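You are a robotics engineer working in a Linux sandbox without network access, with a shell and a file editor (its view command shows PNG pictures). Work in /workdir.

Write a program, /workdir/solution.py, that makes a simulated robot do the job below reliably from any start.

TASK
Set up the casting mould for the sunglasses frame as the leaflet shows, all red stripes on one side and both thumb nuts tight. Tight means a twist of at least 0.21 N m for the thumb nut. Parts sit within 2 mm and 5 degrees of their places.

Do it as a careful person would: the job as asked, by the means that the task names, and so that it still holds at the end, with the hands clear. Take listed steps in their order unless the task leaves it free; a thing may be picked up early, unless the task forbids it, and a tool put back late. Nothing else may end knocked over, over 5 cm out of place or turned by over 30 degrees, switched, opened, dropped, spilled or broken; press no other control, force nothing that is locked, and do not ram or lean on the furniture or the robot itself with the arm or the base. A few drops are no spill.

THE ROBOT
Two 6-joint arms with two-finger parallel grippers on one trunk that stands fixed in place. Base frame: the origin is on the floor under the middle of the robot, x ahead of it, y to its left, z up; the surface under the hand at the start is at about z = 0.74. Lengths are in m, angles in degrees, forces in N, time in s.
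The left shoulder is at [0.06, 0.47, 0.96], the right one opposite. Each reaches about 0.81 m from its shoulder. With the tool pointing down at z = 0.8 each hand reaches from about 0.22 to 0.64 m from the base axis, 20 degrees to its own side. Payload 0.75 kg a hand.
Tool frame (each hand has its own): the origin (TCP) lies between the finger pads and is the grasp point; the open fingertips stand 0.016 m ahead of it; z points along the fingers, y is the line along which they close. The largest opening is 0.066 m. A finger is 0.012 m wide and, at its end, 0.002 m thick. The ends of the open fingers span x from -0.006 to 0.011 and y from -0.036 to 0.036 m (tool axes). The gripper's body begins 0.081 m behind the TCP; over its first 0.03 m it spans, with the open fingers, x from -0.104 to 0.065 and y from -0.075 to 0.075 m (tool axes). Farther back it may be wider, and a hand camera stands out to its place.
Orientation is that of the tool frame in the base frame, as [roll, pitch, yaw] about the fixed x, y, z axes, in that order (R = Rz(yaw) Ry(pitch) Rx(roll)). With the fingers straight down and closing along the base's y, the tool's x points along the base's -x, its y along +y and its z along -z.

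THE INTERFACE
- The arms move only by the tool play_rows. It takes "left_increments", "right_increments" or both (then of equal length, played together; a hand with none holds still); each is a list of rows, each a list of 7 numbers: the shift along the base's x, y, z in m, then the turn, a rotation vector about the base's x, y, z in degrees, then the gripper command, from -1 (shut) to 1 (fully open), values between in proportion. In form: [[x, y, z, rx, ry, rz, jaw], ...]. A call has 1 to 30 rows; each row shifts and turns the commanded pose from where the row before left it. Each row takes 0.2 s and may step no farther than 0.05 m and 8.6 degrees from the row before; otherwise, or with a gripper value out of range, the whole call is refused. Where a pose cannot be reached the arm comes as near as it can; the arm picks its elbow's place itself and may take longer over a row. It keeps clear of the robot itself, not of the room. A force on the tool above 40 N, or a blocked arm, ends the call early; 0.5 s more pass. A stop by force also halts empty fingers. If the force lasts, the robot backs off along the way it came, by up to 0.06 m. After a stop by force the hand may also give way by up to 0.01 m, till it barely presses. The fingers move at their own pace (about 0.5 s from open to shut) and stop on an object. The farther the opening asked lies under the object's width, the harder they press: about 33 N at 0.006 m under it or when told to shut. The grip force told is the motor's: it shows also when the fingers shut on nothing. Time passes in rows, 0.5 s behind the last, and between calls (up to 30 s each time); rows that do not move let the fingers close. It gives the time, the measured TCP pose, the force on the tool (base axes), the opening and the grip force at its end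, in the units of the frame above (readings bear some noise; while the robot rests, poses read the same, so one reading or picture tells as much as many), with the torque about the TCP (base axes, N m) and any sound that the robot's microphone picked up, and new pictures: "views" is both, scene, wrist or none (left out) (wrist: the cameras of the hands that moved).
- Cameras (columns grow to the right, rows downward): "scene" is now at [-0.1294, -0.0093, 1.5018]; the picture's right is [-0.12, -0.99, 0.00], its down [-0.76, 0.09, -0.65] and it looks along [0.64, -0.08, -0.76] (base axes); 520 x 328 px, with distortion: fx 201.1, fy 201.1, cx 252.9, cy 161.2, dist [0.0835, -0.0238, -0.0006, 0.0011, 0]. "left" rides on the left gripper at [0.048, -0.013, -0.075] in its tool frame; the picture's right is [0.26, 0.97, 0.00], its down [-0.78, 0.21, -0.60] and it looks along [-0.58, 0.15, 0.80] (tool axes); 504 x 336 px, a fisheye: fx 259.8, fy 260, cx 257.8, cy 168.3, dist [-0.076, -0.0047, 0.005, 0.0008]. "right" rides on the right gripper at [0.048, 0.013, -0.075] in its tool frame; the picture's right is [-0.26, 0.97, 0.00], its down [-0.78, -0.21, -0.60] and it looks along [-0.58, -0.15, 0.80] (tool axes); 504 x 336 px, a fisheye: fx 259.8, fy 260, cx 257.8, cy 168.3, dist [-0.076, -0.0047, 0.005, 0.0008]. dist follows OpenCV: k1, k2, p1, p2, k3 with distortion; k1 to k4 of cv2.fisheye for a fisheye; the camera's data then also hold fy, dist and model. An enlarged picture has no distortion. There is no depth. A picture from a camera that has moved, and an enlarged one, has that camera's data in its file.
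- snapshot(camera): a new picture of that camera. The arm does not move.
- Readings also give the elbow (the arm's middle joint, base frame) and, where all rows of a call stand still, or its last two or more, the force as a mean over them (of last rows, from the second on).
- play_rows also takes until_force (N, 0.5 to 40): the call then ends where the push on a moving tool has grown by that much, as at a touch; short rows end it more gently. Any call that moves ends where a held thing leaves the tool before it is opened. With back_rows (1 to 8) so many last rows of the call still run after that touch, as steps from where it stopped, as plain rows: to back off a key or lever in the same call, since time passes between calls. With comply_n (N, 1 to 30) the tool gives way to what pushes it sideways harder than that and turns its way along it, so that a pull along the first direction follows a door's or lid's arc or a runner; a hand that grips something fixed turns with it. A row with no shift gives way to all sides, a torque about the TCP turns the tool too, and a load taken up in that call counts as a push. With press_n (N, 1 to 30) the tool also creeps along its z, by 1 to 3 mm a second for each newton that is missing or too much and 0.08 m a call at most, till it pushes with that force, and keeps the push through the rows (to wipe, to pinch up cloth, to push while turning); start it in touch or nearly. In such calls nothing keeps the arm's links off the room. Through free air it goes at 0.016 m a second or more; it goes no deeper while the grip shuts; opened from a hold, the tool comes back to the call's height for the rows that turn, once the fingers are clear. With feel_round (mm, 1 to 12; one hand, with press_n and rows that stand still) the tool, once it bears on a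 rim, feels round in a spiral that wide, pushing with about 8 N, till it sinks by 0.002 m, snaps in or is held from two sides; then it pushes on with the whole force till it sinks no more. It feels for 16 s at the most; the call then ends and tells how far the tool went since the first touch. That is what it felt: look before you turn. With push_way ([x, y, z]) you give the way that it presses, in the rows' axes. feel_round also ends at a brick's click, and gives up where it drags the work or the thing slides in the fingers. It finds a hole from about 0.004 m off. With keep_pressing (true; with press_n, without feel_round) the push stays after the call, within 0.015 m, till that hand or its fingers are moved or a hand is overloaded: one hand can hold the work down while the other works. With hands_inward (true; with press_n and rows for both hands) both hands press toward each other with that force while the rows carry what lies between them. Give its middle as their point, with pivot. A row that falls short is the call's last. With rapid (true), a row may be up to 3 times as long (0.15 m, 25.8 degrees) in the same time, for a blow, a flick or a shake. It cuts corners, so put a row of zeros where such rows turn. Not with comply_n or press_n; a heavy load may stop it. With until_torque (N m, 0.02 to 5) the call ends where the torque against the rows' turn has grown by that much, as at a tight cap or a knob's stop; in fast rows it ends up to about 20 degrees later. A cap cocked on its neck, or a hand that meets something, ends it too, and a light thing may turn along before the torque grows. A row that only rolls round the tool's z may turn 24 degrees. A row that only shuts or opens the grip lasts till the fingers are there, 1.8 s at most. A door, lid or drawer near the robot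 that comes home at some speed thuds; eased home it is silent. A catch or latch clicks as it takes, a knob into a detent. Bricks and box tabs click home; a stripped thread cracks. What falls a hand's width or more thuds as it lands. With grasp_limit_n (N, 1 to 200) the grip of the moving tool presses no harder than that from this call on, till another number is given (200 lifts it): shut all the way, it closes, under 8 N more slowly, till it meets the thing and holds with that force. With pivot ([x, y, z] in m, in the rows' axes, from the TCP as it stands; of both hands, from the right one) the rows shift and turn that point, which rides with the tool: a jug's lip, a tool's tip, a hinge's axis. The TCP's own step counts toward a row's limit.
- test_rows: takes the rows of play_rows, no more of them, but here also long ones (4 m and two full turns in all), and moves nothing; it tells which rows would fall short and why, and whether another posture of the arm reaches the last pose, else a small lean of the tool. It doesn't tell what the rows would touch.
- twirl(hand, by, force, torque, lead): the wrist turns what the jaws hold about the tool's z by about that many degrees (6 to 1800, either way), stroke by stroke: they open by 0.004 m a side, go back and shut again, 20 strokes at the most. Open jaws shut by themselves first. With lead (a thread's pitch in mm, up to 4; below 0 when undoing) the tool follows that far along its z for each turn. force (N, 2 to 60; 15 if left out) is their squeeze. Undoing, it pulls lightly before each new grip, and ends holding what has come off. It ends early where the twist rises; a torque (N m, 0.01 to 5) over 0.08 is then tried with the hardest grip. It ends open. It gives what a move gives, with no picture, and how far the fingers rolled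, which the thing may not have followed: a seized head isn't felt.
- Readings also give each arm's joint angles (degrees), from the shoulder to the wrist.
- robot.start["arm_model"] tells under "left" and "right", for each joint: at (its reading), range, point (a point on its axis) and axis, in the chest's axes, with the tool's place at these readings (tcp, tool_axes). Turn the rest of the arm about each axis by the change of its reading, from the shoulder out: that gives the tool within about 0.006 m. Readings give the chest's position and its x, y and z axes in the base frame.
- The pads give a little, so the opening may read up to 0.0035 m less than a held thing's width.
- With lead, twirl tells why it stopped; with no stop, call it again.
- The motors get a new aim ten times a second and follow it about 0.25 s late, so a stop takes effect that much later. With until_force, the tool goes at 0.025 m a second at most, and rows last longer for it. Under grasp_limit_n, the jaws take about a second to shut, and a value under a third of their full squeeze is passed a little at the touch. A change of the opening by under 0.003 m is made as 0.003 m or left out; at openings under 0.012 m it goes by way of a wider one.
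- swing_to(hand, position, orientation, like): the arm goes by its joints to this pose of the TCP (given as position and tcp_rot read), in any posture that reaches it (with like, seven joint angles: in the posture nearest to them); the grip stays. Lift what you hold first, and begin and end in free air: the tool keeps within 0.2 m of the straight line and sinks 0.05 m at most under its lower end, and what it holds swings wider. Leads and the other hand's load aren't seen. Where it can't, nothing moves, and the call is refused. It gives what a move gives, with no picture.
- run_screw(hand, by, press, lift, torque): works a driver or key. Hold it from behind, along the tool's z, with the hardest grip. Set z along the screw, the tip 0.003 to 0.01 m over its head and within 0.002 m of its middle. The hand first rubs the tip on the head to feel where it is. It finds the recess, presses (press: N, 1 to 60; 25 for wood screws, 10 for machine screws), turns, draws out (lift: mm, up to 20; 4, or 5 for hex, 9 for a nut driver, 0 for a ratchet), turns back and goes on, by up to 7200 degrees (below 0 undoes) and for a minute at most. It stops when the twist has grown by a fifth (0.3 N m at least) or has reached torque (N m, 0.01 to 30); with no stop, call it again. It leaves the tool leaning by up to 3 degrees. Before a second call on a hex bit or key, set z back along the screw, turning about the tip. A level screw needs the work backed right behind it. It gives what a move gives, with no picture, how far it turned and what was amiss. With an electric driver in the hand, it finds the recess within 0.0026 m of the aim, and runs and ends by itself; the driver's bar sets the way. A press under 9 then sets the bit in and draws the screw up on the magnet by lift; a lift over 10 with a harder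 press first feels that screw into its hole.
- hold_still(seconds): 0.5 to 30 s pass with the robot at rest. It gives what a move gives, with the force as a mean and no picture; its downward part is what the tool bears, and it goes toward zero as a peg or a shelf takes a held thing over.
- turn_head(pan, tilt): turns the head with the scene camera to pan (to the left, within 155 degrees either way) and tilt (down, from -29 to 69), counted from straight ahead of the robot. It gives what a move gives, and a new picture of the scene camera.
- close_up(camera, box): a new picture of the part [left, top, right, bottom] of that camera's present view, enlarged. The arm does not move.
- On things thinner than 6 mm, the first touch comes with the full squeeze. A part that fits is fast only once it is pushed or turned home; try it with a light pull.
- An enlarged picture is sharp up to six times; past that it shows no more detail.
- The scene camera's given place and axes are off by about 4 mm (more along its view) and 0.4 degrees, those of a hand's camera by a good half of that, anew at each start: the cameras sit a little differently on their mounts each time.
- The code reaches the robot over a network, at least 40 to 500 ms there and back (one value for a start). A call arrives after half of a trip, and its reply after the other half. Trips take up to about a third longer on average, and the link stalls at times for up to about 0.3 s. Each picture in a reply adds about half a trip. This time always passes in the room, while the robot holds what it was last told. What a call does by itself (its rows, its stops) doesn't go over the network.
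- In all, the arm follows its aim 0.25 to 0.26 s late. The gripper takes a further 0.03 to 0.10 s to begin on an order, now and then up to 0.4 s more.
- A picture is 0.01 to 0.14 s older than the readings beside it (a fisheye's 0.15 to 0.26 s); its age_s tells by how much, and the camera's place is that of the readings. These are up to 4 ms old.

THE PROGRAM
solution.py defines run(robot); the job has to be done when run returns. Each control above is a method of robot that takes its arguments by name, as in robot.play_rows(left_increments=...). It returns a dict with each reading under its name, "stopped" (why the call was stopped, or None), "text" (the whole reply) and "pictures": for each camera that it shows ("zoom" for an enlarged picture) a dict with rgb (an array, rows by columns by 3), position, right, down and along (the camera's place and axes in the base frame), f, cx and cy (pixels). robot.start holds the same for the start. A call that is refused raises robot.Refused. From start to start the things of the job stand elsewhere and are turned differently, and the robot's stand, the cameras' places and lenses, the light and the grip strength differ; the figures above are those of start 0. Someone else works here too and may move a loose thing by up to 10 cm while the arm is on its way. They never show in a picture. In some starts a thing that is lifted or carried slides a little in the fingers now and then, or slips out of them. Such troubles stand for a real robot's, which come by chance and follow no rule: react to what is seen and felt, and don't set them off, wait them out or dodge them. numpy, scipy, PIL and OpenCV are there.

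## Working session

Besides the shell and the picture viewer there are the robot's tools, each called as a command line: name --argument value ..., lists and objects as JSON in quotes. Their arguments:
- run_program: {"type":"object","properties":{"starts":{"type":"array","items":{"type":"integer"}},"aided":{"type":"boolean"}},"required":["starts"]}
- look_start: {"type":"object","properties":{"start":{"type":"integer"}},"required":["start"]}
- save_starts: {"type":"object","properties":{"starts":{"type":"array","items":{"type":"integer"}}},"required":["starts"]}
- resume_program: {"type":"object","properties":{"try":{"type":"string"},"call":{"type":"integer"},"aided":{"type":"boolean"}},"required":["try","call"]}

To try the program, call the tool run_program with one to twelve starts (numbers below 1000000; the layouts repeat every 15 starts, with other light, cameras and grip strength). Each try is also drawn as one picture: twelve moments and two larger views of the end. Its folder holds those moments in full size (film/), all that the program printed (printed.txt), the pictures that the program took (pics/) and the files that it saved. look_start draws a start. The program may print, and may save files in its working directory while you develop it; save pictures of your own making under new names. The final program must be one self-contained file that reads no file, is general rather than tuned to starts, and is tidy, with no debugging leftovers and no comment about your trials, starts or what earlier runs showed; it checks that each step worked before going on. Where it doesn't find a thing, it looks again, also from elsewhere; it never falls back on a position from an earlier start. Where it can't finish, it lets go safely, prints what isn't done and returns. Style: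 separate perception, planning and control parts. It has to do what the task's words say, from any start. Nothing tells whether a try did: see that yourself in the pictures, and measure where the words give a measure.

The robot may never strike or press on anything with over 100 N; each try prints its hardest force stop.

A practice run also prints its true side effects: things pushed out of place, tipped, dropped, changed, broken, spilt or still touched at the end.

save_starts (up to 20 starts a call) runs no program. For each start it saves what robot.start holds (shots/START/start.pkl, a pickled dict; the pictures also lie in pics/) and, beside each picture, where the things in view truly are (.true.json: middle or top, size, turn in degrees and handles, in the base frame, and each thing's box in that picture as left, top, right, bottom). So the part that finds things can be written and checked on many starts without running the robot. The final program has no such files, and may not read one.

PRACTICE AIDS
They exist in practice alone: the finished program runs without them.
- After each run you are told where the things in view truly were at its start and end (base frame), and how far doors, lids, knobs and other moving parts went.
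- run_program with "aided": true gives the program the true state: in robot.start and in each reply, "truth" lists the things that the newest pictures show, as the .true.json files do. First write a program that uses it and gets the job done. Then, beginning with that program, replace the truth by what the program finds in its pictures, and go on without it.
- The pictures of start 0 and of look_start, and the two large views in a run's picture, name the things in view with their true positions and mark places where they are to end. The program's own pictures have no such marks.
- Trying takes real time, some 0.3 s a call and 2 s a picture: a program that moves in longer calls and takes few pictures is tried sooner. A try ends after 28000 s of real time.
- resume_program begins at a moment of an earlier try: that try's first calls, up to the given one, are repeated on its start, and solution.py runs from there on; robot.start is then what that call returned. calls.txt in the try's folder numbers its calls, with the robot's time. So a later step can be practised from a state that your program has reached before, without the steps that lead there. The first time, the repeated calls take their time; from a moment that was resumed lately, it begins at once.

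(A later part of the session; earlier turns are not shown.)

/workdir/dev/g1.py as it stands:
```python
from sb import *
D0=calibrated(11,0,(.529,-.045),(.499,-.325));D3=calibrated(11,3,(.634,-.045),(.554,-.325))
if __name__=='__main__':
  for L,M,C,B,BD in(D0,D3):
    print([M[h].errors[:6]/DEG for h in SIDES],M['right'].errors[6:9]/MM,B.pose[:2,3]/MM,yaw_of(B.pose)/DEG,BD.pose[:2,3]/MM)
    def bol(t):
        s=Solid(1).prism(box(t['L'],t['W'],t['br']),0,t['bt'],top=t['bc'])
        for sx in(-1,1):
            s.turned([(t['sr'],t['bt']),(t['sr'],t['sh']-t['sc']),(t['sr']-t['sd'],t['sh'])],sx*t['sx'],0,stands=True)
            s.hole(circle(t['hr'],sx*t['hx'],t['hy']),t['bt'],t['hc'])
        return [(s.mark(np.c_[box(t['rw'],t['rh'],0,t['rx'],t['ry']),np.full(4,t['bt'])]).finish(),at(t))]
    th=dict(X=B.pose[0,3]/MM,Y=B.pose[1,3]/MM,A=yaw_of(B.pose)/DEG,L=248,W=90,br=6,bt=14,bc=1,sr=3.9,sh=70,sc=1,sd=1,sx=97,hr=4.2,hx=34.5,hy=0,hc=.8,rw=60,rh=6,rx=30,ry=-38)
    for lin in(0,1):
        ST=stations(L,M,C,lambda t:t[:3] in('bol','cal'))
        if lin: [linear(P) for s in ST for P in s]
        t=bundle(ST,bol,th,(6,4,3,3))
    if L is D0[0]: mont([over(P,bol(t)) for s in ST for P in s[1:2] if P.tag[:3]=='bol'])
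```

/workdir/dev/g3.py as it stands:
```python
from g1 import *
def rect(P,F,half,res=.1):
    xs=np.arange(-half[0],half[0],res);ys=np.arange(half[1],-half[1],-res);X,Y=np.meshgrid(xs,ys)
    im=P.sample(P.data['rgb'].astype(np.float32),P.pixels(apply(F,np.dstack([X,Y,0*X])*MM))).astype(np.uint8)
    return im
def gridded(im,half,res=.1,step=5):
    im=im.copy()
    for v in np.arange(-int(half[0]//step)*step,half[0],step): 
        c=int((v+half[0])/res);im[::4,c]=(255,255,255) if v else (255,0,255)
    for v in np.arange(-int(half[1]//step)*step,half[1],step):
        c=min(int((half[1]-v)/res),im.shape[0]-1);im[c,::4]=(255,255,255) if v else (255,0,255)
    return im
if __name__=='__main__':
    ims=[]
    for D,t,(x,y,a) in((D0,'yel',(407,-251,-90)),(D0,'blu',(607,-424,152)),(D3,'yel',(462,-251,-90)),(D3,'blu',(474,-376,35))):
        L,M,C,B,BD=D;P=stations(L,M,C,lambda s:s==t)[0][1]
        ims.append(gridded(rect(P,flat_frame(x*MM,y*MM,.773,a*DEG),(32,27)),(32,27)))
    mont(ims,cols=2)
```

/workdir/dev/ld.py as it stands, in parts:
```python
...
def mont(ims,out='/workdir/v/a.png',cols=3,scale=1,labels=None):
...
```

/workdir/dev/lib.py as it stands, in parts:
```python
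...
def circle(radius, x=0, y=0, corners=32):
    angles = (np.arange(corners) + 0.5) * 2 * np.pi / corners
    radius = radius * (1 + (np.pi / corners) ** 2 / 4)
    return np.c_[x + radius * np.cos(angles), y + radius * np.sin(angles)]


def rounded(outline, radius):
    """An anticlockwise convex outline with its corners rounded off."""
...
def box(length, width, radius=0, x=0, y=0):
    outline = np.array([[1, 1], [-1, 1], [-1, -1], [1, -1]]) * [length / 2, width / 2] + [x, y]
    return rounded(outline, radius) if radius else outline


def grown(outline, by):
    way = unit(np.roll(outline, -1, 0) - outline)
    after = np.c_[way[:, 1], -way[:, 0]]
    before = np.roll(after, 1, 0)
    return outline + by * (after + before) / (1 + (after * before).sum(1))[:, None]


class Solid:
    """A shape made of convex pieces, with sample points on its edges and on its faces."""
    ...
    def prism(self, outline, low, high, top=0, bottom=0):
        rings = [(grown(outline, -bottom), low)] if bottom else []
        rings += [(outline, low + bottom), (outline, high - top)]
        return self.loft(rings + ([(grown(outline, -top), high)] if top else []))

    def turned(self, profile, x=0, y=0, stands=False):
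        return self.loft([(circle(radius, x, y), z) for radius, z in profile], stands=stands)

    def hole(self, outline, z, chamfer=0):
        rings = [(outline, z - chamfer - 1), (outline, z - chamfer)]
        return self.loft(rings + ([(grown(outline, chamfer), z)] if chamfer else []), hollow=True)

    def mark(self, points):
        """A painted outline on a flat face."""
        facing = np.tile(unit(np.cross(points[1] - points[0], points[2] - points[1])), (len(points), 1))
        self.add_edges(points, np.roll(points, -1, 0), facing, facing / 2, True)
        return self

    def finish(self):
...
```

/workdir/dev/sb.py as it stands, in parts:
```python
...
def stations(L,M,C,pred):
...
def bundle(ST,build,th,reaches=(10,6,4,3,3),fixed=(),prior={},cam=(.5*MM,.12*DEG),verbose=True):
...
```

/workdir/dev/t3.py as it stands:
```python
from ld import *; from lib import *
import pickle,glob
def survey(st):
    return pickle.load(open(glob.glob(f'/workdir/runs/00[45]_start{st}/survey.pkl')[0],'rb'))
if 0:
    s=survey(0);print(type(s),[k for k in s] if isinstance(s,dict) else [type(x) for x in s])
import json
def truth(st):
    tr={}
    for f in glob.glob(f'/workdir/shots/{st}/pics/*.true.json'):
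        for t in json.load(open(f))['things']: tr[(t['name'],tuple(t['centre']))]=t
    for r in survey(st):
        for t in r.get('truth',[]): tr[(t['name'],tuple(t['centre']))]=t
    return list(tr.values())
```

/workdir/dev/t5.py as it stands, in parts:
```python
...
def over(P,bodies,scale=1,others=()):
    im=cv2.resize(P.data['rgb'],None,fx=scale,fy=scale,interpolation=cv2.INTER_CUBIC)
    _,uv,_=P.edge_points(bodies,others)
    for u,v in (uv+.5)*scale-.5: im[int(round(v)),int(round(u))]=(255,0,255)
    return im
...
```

View /workdir/v/a.png

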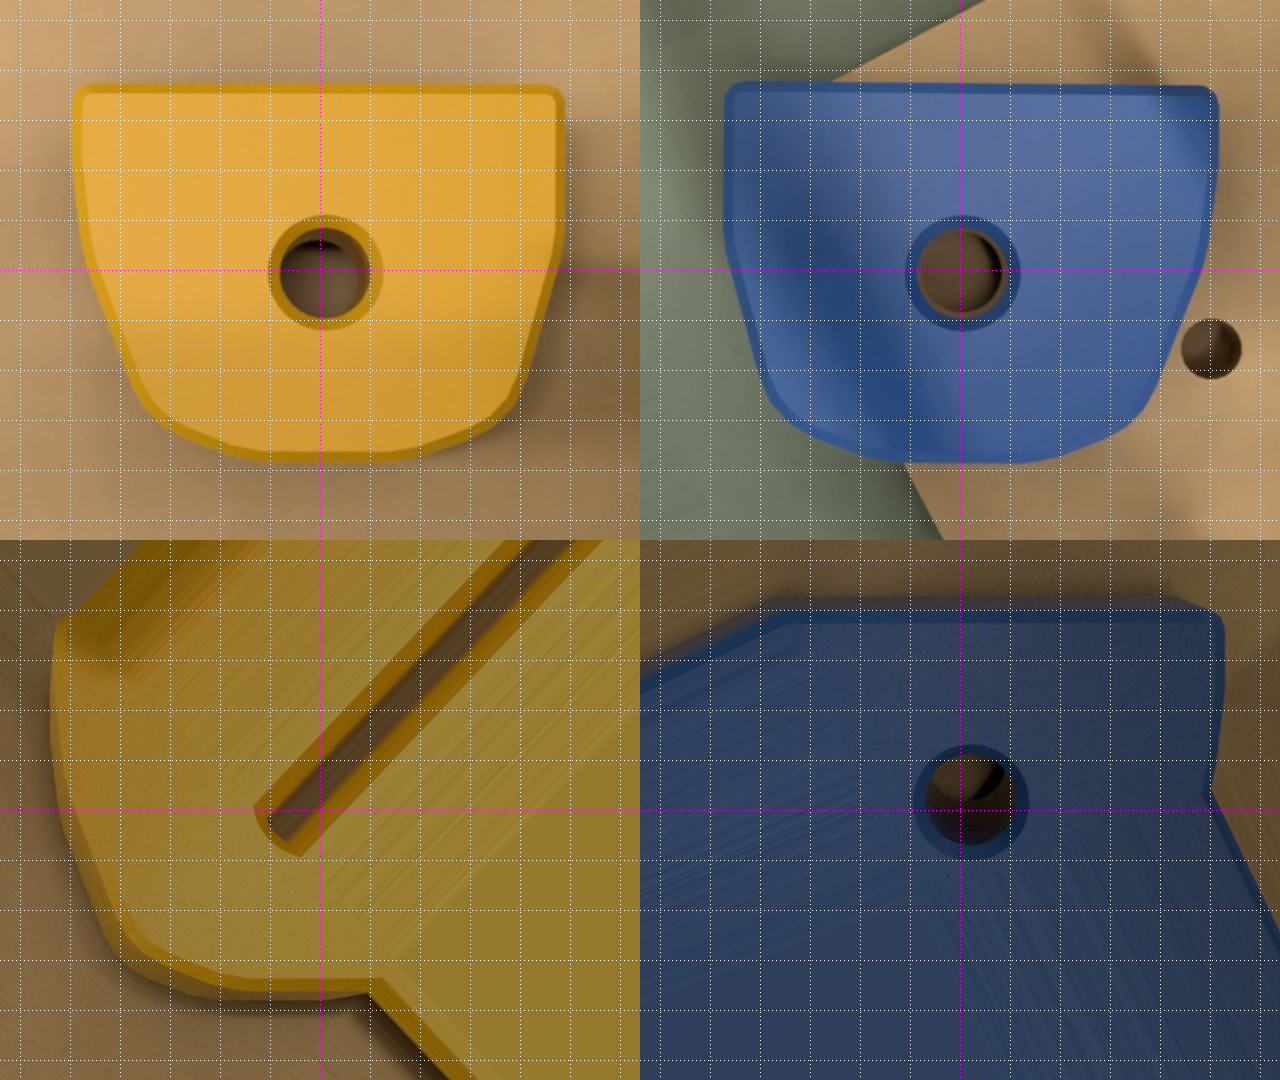

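```bash
cd /workdir/dev; cat > g4.py <<'E'
from g3 import *
L,M,C,B,BD=D0
V0=np.array([(24.6,16.5),(24,18),(22.6,18.6),(-22.8,18.7),(-24.3,18),(-24.8,16.5),(-24.8,9.5),(-23.4,1),(-18.4,-13),(-15.8,-15.8),(-9,-18.6),(-5.5,-19.2),(6.5,-19.2),(10,-18.7),(17,-16),(19.6,-13.2),(20.8,-10.5),(24.2,1.5),(24.6,5)])-[.55,-.25]
ims=[]
def go(tag,build,th,D=D0,**k):
    L,M,C,B,BD=D;ST=[s[1:] for s in stations(L,M,C,lambda t:t==tag)]
    print(tag,end=' ');t=bundle(ST,build,th,k.pop('reaches',(14,10,6,4,3,3)),**k)
    ims.extend(over(s[0],build(t)) for s in ST[1:3]);return t
def lens(sg):
    def f(t):
        V=V0+np.array([[t['x%d'%i],t['y%d'%i]] for i in range(len(V0))]) if 'x0' in t else V0*[t['sx'],t['sy']]
        V=(V*[sg,1])[::sg]
        return [(Solid(.5).prism(V,0,t['H'],top=t['c'],bottom=t['cb']).hole(circle(t['hr']),t['H'],t['hc']).finish(),at(t))]
    return f
if __name__=='__main__':
  for tag,sg,p in(('yel',1,(406.7,-251.5,-90)),('blu',-1,(607,-424,152))):
    t=go(tag,lens(sg),dict(X=p[0],Y=p[1],A=p[2],Z=752,H=22,c=1,cb=1,hr=4.6,hc=1.1,sx=1,sy=1),fixed=('sx','sy'))
    for i in range(len(V0)): t['x%d'%i]=t['y%d'%i]=0
    t=go(tag,lens(sg),t,fixed=('sx','sy'),prior={k:.3 for k in t if k[0] in 'xy'},reaches=(3,3),verbose=False);del ims[-2:]
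    print({k:round(t[k],2) for k in('H','c','cb','hr','hc','Z')},(V0+np.array([[t['x%d'%i],t['y%d'%i]] for i in range(len(V0))])).round(1).tolist())
  go('hin',lambda t:[(Solid(.5).prism(box(t['a'],t['b']),0,t['H'],top=t['c'],bottom=t['cb']).finish(),at(t))],dict(X=367,Y=-288,A=-149,Z=740,a=6,b=10,H=22,c=1,cb=1))
  pin=lambda t:[(Solid(.4).turned([(t['r']-t['db'],0),(t['r'],t['cb']),(t['r'],t['H']-t['c']),(t['r']-t['d'],t['H'])]).finish(),at(t))]
  go('gp',pin,dict(X=366,Y=-247,Z=740,r=3,H=22,c=1,d=1,cb=1,db=1))
  go('cp',pin,dict(X=543,Y=-456,Z=740,r=4,H=28,c=1.2,d=1.2,cb=1.2,db=1.2))
  go('nut',lambda t:[(Solid(.5).turned([(t['r1'],0),(t['r1'],t['h1'])]).turned([(t['r'],t['h1']),(t['r'],t['H'])]).hole(circle(t['hr']),t['H']).finish(),at(t))],dict(X=450,Y=-344,Z=752,r1=9,h1=5,r=14,H=15,hr=4.4))
  go('ris',lambda t:[(Solid(.5).turned([(t['r1']-t['c'],0),(t['r1'],t['c']),(t['r1'],t['h1'])]).turned([(t['r'],t['h1']),(t['r'],t['H'])]).hole(circle(t['hr']),t['H']).finish(),at(t))],dict(X=450,Y=-459,Z=740,r1=3,c=.6,h1=8,r=6,H=45,hr=3))
  go('fun',lambda t:[(Solid(.5).turned([(t['r1'],0),(t['r1'],t['h1'])],stands=True).turned([(t['r1'],t['h1']),(t['r'],t['h2']),(t['r'],t['H'])]).hole(circle(t['hr']),t['H']).finish(),at(t))],dict(X=587,Y=-325,Z=752,r1=7,h1=11,h2=26,r=17,H=38,hr=14.5))
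  def nose(t):
    return [(Solid(.5).prism(rounded([(t['a'],t['d']),(-t['a'],t['d']),(-t['b'],-t['d']),(t['b'],-t['d'])],t['r']),0,t['H'],top=t['c'],bottom=t['cb']).finish(),at(t))]
  go('nose',nose,dict(X=569,Y=-207,A=34,Z=752,a=4.5,b=9,d=10,r=1.8,H=22,c=1,cb=1))
  go('was',lambda t:[(Solid(.5).turned([(t['r'],0),(t['r'],t['H'])]).hole(circle(t['hr']),t['H'],t['hc']).finish(),at(t))],dict(X=521,Y=-233,Z=759,r=10,H=5,hr=4.5,hc=1))
  mont(ims,cols=5,scale=.7)
E
time python3 g4.py
```

```text
yel X=406.70(0.3) Y=-251.00(0.3) A=-89.88 Z=751.02(0.3) H=23.12 c=1.20 cb=2.64 hr=4.51 hc=1.22 | inl 0.78 rms 0.43 cam 0.44mm
yel {'H': np.float64(23.03), 'c': np.float64(1.2), 'cb': np.float64(2.58), 'hr': np.float64(4.51), 'hc': np.float64(1.22), 'Z': np.float64(751.22)} [[24.0, 17.0], [23.2, 18.4], [22.1, 18.9], [-23.8, 19.0], [-24.6, 18.2], [-25.4, 17.0], [-25.3, 9.8], [-24.1, 1.3], [-18.8, -12.9], [-16.0, -15.6], [-10.0, -18.2], [-6.2, -19.0], [6.0, -19.0], [9.4, -18.5], [16.4, -15.8], [18.9, -13.2], [20.2, -10.4], [23.6, 1.9], [24.0, 5.1]]
blu X=605.31(0.3) Y=-423.28(0.3) A=151.39 Z=752.97(0.3) H=19.83 c=-0.01 cb=0.05 hr=4.44 hc=0.09 | inl 0.72 rms 0.54 cam 1.21mm
blu {'H': np.float64(20.15), 'c': np.float64(-0.0), 'cb': np.float64(-0.01), 'hr': np.float64(4.49), 'hc': np.float64(0.05), 'Z': np.float64(753.03)} [[23.6, 16.7], [23.4, 18.5], [22.8, 18.8], [-22.8, 18.7], [-25.0, 17.8], [-25.8, 16.5], [-25.2, 9.6], [-23.5, 1.4], [-18.8, -12.8], [-16.4, -15.0], [-9.6, -18.4], [-6.0, -19.2], [6.0, -19.3], [9.3, -19.2], [16.7, -15.4], [19.2, -13.3], [20.3, -10.3], [23.5, 1.8], [24.7, 5.3]]
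hin X=366.84(0.3) Y=-287.55(0.3) A=-148.79(0.1) Z=739.81(0.5) a=6.04 b=10.03 H=22.45(0.3) c=1.01 cb=1.80(0.3) | inl 0.71 rms 0.35 cam 0.21mm
gp X=365.93(0.3) Y=-246.75(0.3) Z=740.81(0.9) r=2.92 H=21.73(0.9) c=1.10 d=0.92 cb=0.25(0.9) db=0.45(1.5) | inl 0.75 rms 0.47 cam 0.30mm
cp X=542.18(0.3) Y=-455.88(0.3) Z=740.64(0.7) r=4.00 H=27.61(0.7) c=0.01 d=-0.02 cb=2.12(0.7) db=2.29(0.7) | inl 0.63 rms 0.30 cam 0.24mm
nut X=449.71(0.3) Y=-343.54(0.3) Z=753.16(0.3) r1=8.41 h1=4.85 r=13.77 H=14.82 hr=4.33 | inl 0.78 rms 0.43 cam 0.40mm
ris X=449.85(0.3) Y=-458.02(0.3) Z=741.97(0.6) r1=3.15 c=0.44(0.4) h1=6.39(0.4) r=5.96 H=44.49(0.4) hr=2.93 | inl 0.68 rms 0.54 cam 0.25mm
fun X=586.38(0.3) Y=-324.95(0.3) Z=754.02(0.4) r1=6.87 h1=10.88 h2=26.65 r=16.81 H=37.80 hr=13.85 | inl 0.78 rms 0.47 cam 0.30mm
nose X=568.31(0.3) Y=-206.99(0.3) A=34.10 Z=752.53(0.9) a=4.53 b=9.00 d=9.97 r=2.07 H=22.00(0.9) c=1.20 cb=1.66(0.9) | inl 0.78 rms 0.36 cam 0.30mm
was X=520.94(0.3) Y=-232.63(0.3) Z=759.98(0.4) r=9.72 H=5.02 hr=4.42 hc=0.81 | inl 0.77 rms 0.40 cam 0.26mm
real	0m3.777s
user	0m5.736s
sys	0m0.243s
```

View /workdir/v/a.png

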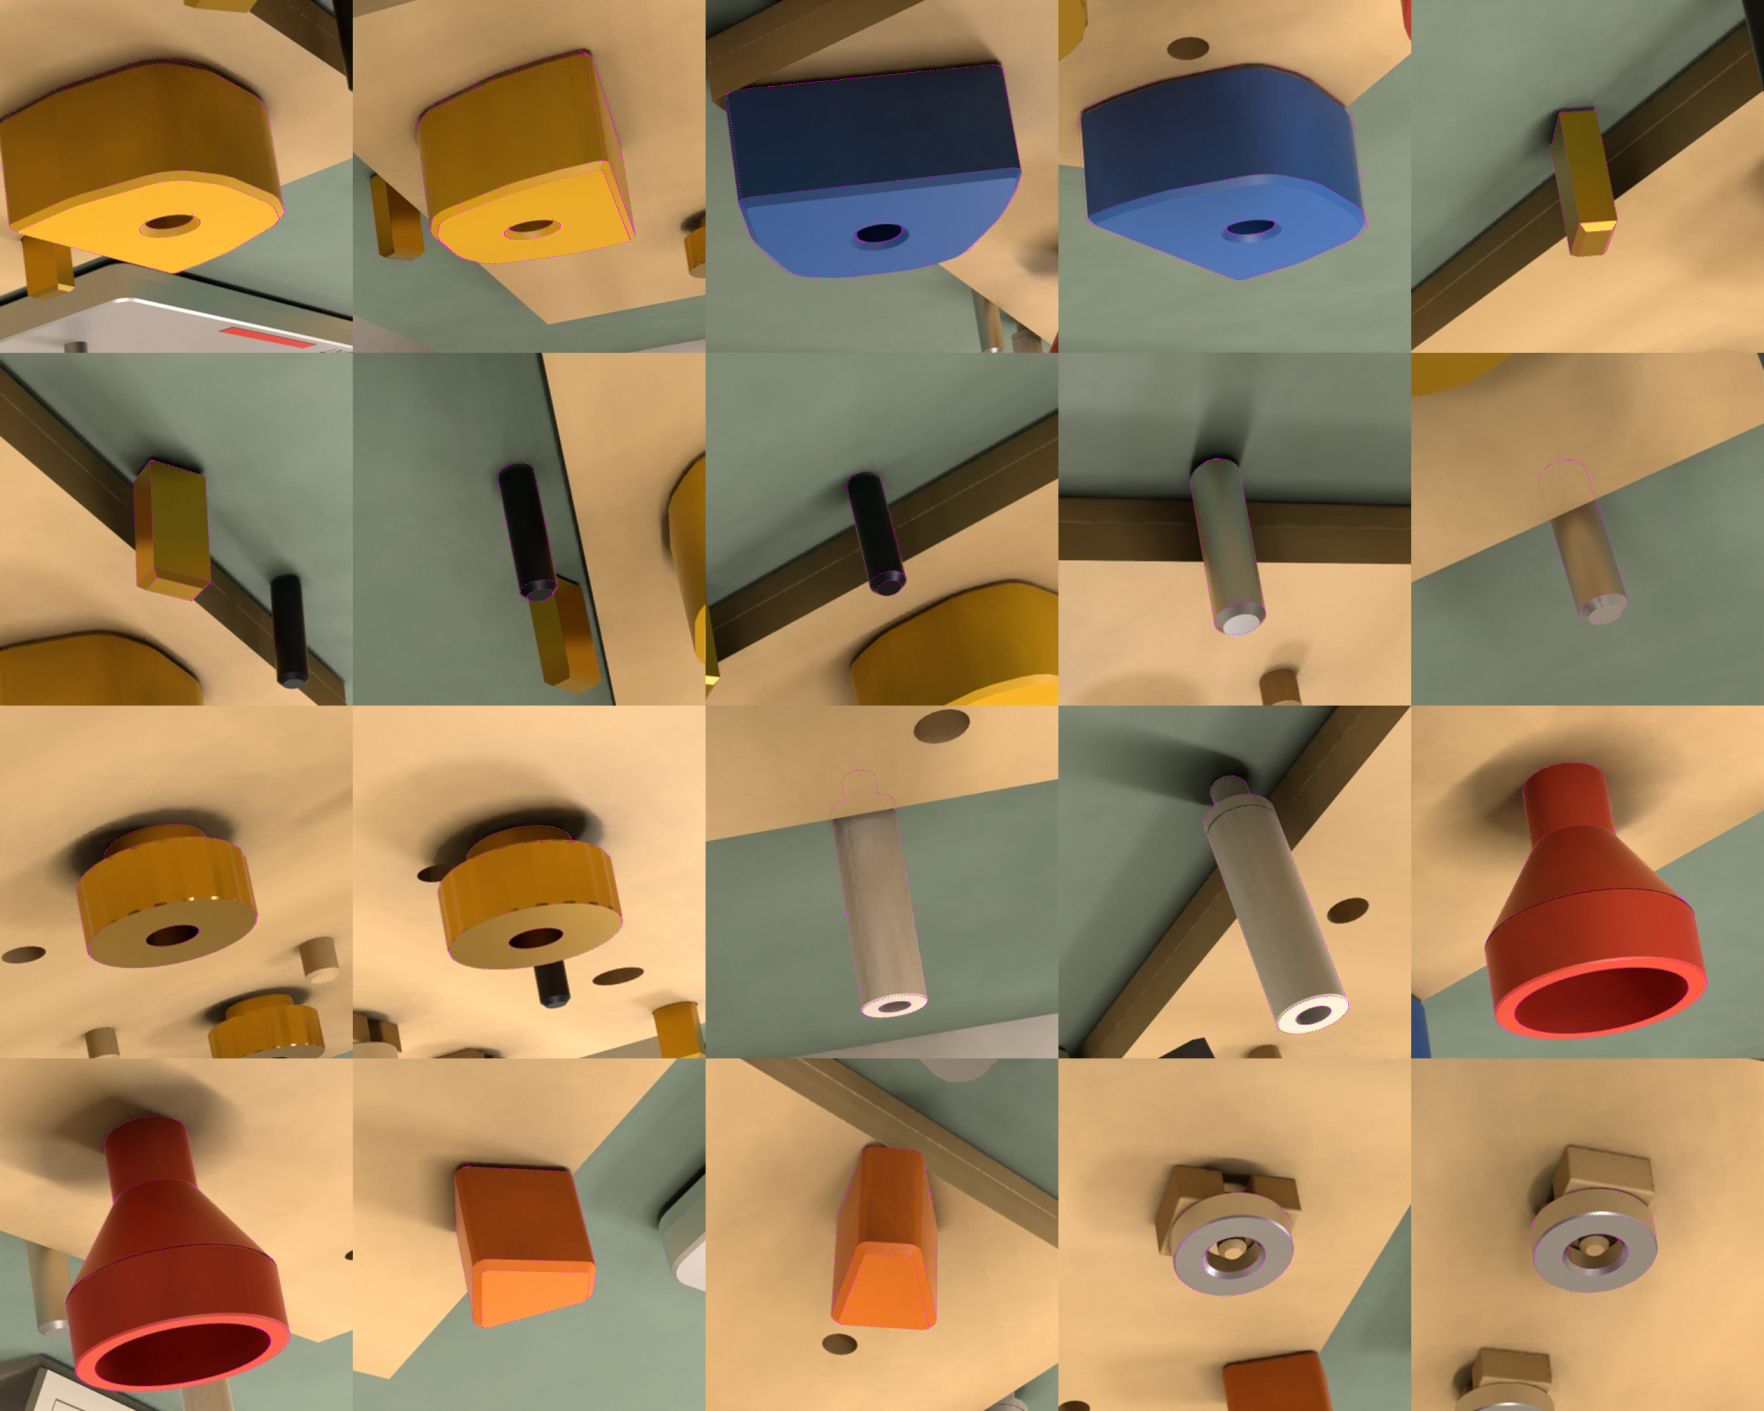

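```bash
cd /workdir/dev; cat > g5.py <<'E'
from g3 import *
L,M,C,B,BD=D0
for name,out in(('cav','a'),('cov','b')):
    ims=[];lab=[]
    for s in stations(L,M,C,lambda x:x.startswith(name)):
        for P in s[1:]: ims.append(P.data['rgb']);lab.append(P.tag)
    mont(ims,'/workdir/v/%s.png'%out,cols=6,scale=.62,labels=lab)
E
time python3 g5.py
```

```text
real	0m2.259s
user	0m2.251s
sys	0m0.224s
```

View /workdir/v/a.png

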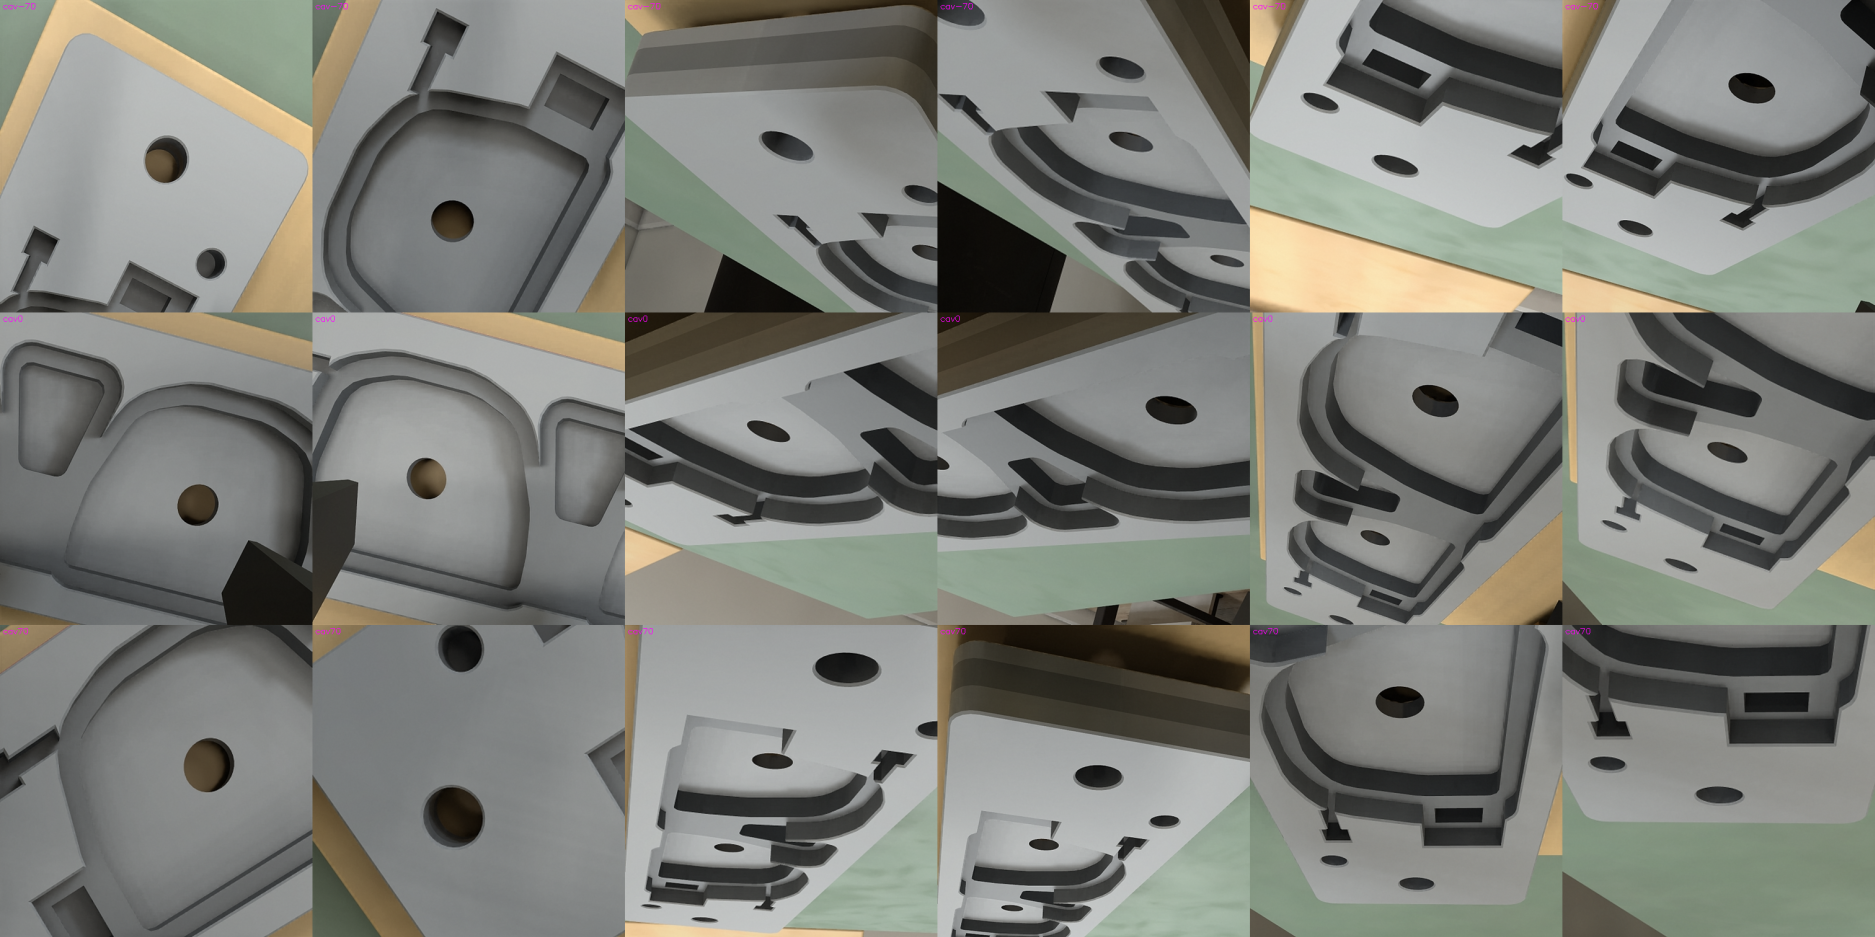

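View /workdir/v/b.png

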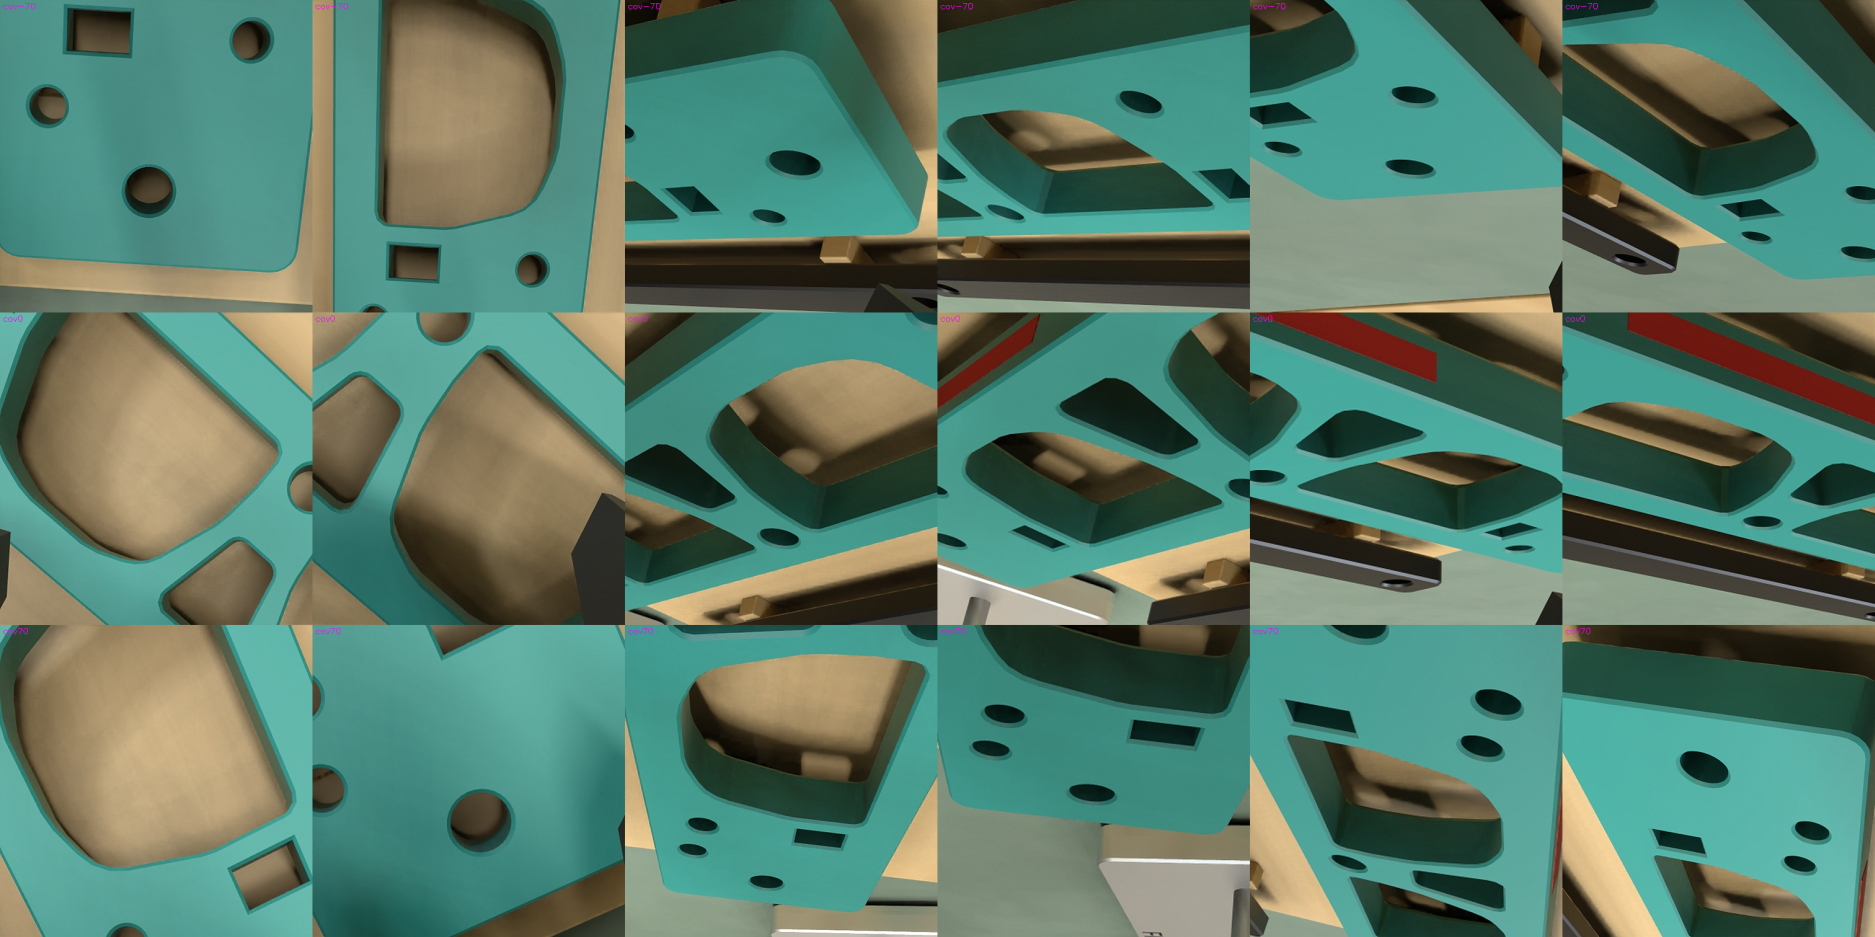

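```bash
cd /workdir/dev; cat > g6.py <<'E'
from g3 import *
from t3 import truth
L,M,C,B,BD=D0
print([(t['name'],t['centre'],t.get('turn'),t.get('yaw')) for t in truth(0) if 'plate' in t['name'] or 'bar' in t['name']], truth(0)[0])
LENS=np.array([[24.0,17.0],[23.4,18.4],[22.1,19],[-23.5,19],[-24.8,18.4],[-25.4,17.0],[-25.3,9.8],[-24.0,1.3],[-18.8,-12.9],[-16.1,-15.5],[-9.8,-18.3],[-6.1,-19],[6.0,-19],[9.4,-18.5],[16.4,-15.8],[18.9,-13.2],[20.2,-10.4],[23.6,1.9],[24.0,5.1]])
NOSE=rounded([(4.5,10),(-4.5,10),(-9,-10),(9,-10)],2)
def feats(s,t,z,cl,c):
    for g in(1,-1):
        s.hole(((grown(LENS,t['lg'])+[t['lx'],t['ly']])*[g,1])[::g],z,c)
        s.hole(box(6+2*t['ig'],10+2*t['ig'],0,g*t['ix'],t['iy']),z,c)
    s.hole(grown(NOSE,t['ng'])+[0,t['ny']],z,c)
def cov(t):
    s=Solid(.7).prism(box(t['L'],t['W'],t['r']),0,t['H'],top=t['c']);H=t['H'];c=t['hc']
    feats(s,t,H,0,c)
    for g in(1,-1):
        s.hole(circle(t['sr'],g*t['sx']),H,c).hole(circle(t['gr'],g*t['gx'],-g*t['gy']),H,c).hole(circle(t['rr'],g*t['rx'],t['ry']),H,c)
    s.hole(circle(t['fr'],0,t['fy']),H,c)
    o=box(t['pw'],t['ph'],0,t['px'],t['pz']);s.mark(np.c_[o[:,0],np.full(4,-t['W']/2),o[:,1]])
    return [(s.finish(),at(t))]
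def cav(t):
    s=Solid(.7).prism(box(t['L'],t['W'],t['r']),0,t['H'],top=t['c']);H=t['H'];c=t['hc']
    feats(s,t,t['z1'],0,0)
    for g in(1,-1):
        s.hole(circle(t['sr'],g*t['sx']),H,c).hole(circle(t['gr'],g*t['gx'],-g*t['gy']),H,c).hole(circle(t['cr'],g*t['cx'],t['cy']),t['z0'],0)
    return [(s.finish(),at(t))]
base=dict(Z=759,L=224,W=60,r=5,c=.6,hc=.6,lg=.4,lx=35,ly=0,ig=.4,ix=68,iy=11,ng=.4,ny=-9,sr=4.5,sx=97,gr=3.3,gx=82,gy=20)
if __name__=='__main__':
    ims=[]
    for nm,f,th in(('cov',cov,dict(X=529,Y=258,A=-105,H=12,rr=3.2,rx=68,ry=-17,fr=4.2,fy=18,pw=60,ph=6,px=30,pz=6)),('cav',cav,dict(X=435,Y=284,A=-105,H=14,z1=9,z0=4,cr=4.5,cx=35,cy=0))):
        th={**base,**th};ST=stations(L,M,C,lambda t:t.startswith(nm))
        t=bundle(ST,f,th,(20,12,8,5),fixed=[k for k in th if k not in 'XYZA'],prior=dict(X=5,Y=5,Z=3,A=3))
        t=bundle(ST,f,t,(5,4,3,3,3))
        ims+=[over(ST[i][j],f(t)) for i,j in((0,1),(0,2),(3,1),(5,2),(6,2))]
    mont(ims,cols=5,scale=.75)
E
time python3 g6.py
```

```text
[('cavity plate', [0.435, 0.284, 0.766], None, -105.0), ('cover plate', [0.529, 0.258, 0.765], None, -105.0), ('clamp bar', [0.606, 0.237, 0.763], None, -105.0)] {'name': 'cavity plate', 'centre': [0.435, 0.284, 0.766], 'size': [0.224, 0.06, 0.014], 'yaw': -105.0, 'tilt': 0, 'foot_top_z': [0.759, 0.773]}
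Z=760.17(0.2) X=529.43(0.2) Y=258.08(0.2) A=-105.28 | inl 0.68 rms 0.79 cam 0.49mm
Z=761.12(0.2) L=223.00(0.2) W=59.81 r=5.00 c=0.59 hc=0.60 lg=0.72 lx=34.79 ly=0.01 ig=0.75 ix=67.68 iy=10.96 ng=0.71 ny=-8.92 sr=4.64 sx=96.54 gr=3.44 gx=81.61 gy=19.92 X=529.40(0.2) Y=257.83(0.2) A=-105.27 H=10.85 rr=3.44 rx=67.65 ry=-16.92 fr=4.32 fy=17.91 pw=59.75(0.1) ph=5.18 px=29.88 pz=4.85 | inl 0.74 rms 0.57 cam 0.50mm
Z=759.73(0.2) X=436.40(0.2) Y=283.33(0.2) A=-105.26 | inl 0.73 rms 0.66 cam 0.44mm
Z=760.52(0.2) L=223.33(0.2) W=59.77 r=4.96 c=0.37 hc=0.38 lg=0.32 lx=34.81 ly=0.05 ig=0.35 ix=67.73 iy=10.99 ng=0.32 ny=-8.90 sr=4.64 sx=96.67 gr=3.24 gx=81.71 gy=19.92 X=436.38(0.2) Y=283.33(0.2) A=-105.26 H=13.27 z1=8.35 z0=3.36 cr=4.43 cx=34.86 cy=0.05 | inl 0.75 rms 0.52 cam 0.25mm
real	0m6.699s
user	0m10.319s
sys	0m0.367s
```

View /workdir/v/a.png

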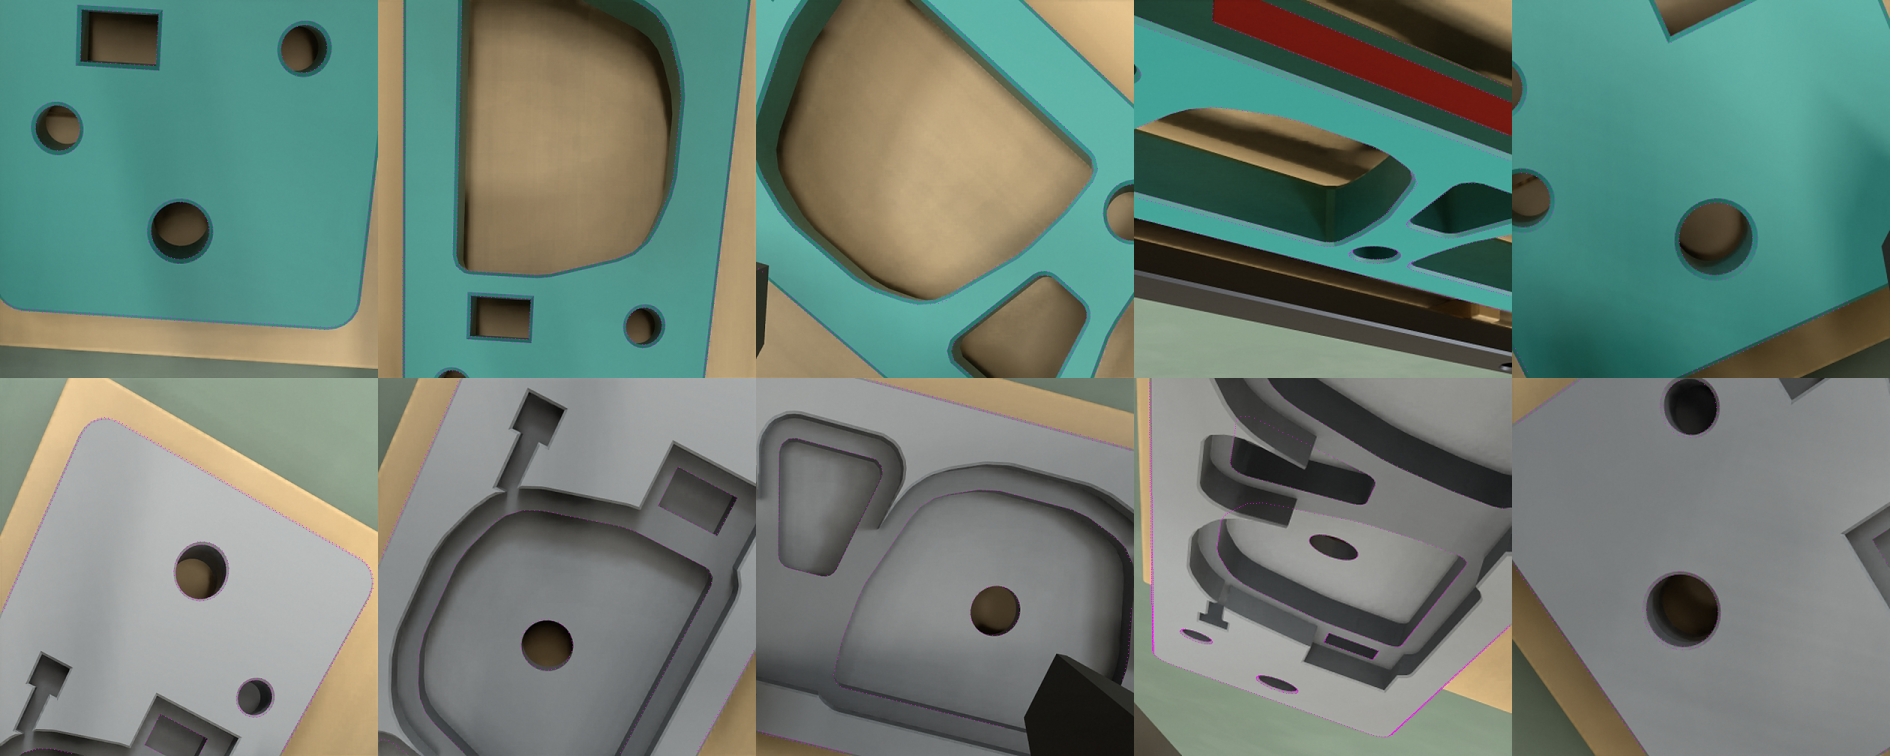

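```bash
cd /workdir
cd dev; cat > g7.py <<'E'
from g3 import *
L,M,C,B,BD=D0
ims=[];lab=[]
for s in stations(L,M,C,lambda x:x=='grip'):
    for P in s[1:3]: ims.append(P.data['rgb']);lab.append('%.0f'%(P.entry['r'].get('right_width',0)*1e3))
mont([(255*(i/255.)**.5).astype(np.uint8) for i in ims],'/workdir/v/a.png',cols=4,scale=.9,labels=lab)
ims=[]
for s in stations(L,M,C,lambda x:x=='jaw'):
    ims+=[over(s[0],s[0].blockers[:2]) if 0 else s[0].data['rgb'],s[1].data['rgb']]
mont([(255*(i/255.)**.6).astype(np.uint8) for i in ims[0::2]+ims[1::2]],'/workdir/v/b.png',cols=5,scale=.75)
E
time python3 g7.py
```

```text
real	0m2.637s
user	0m2.665s
sys	0m0.188s
```

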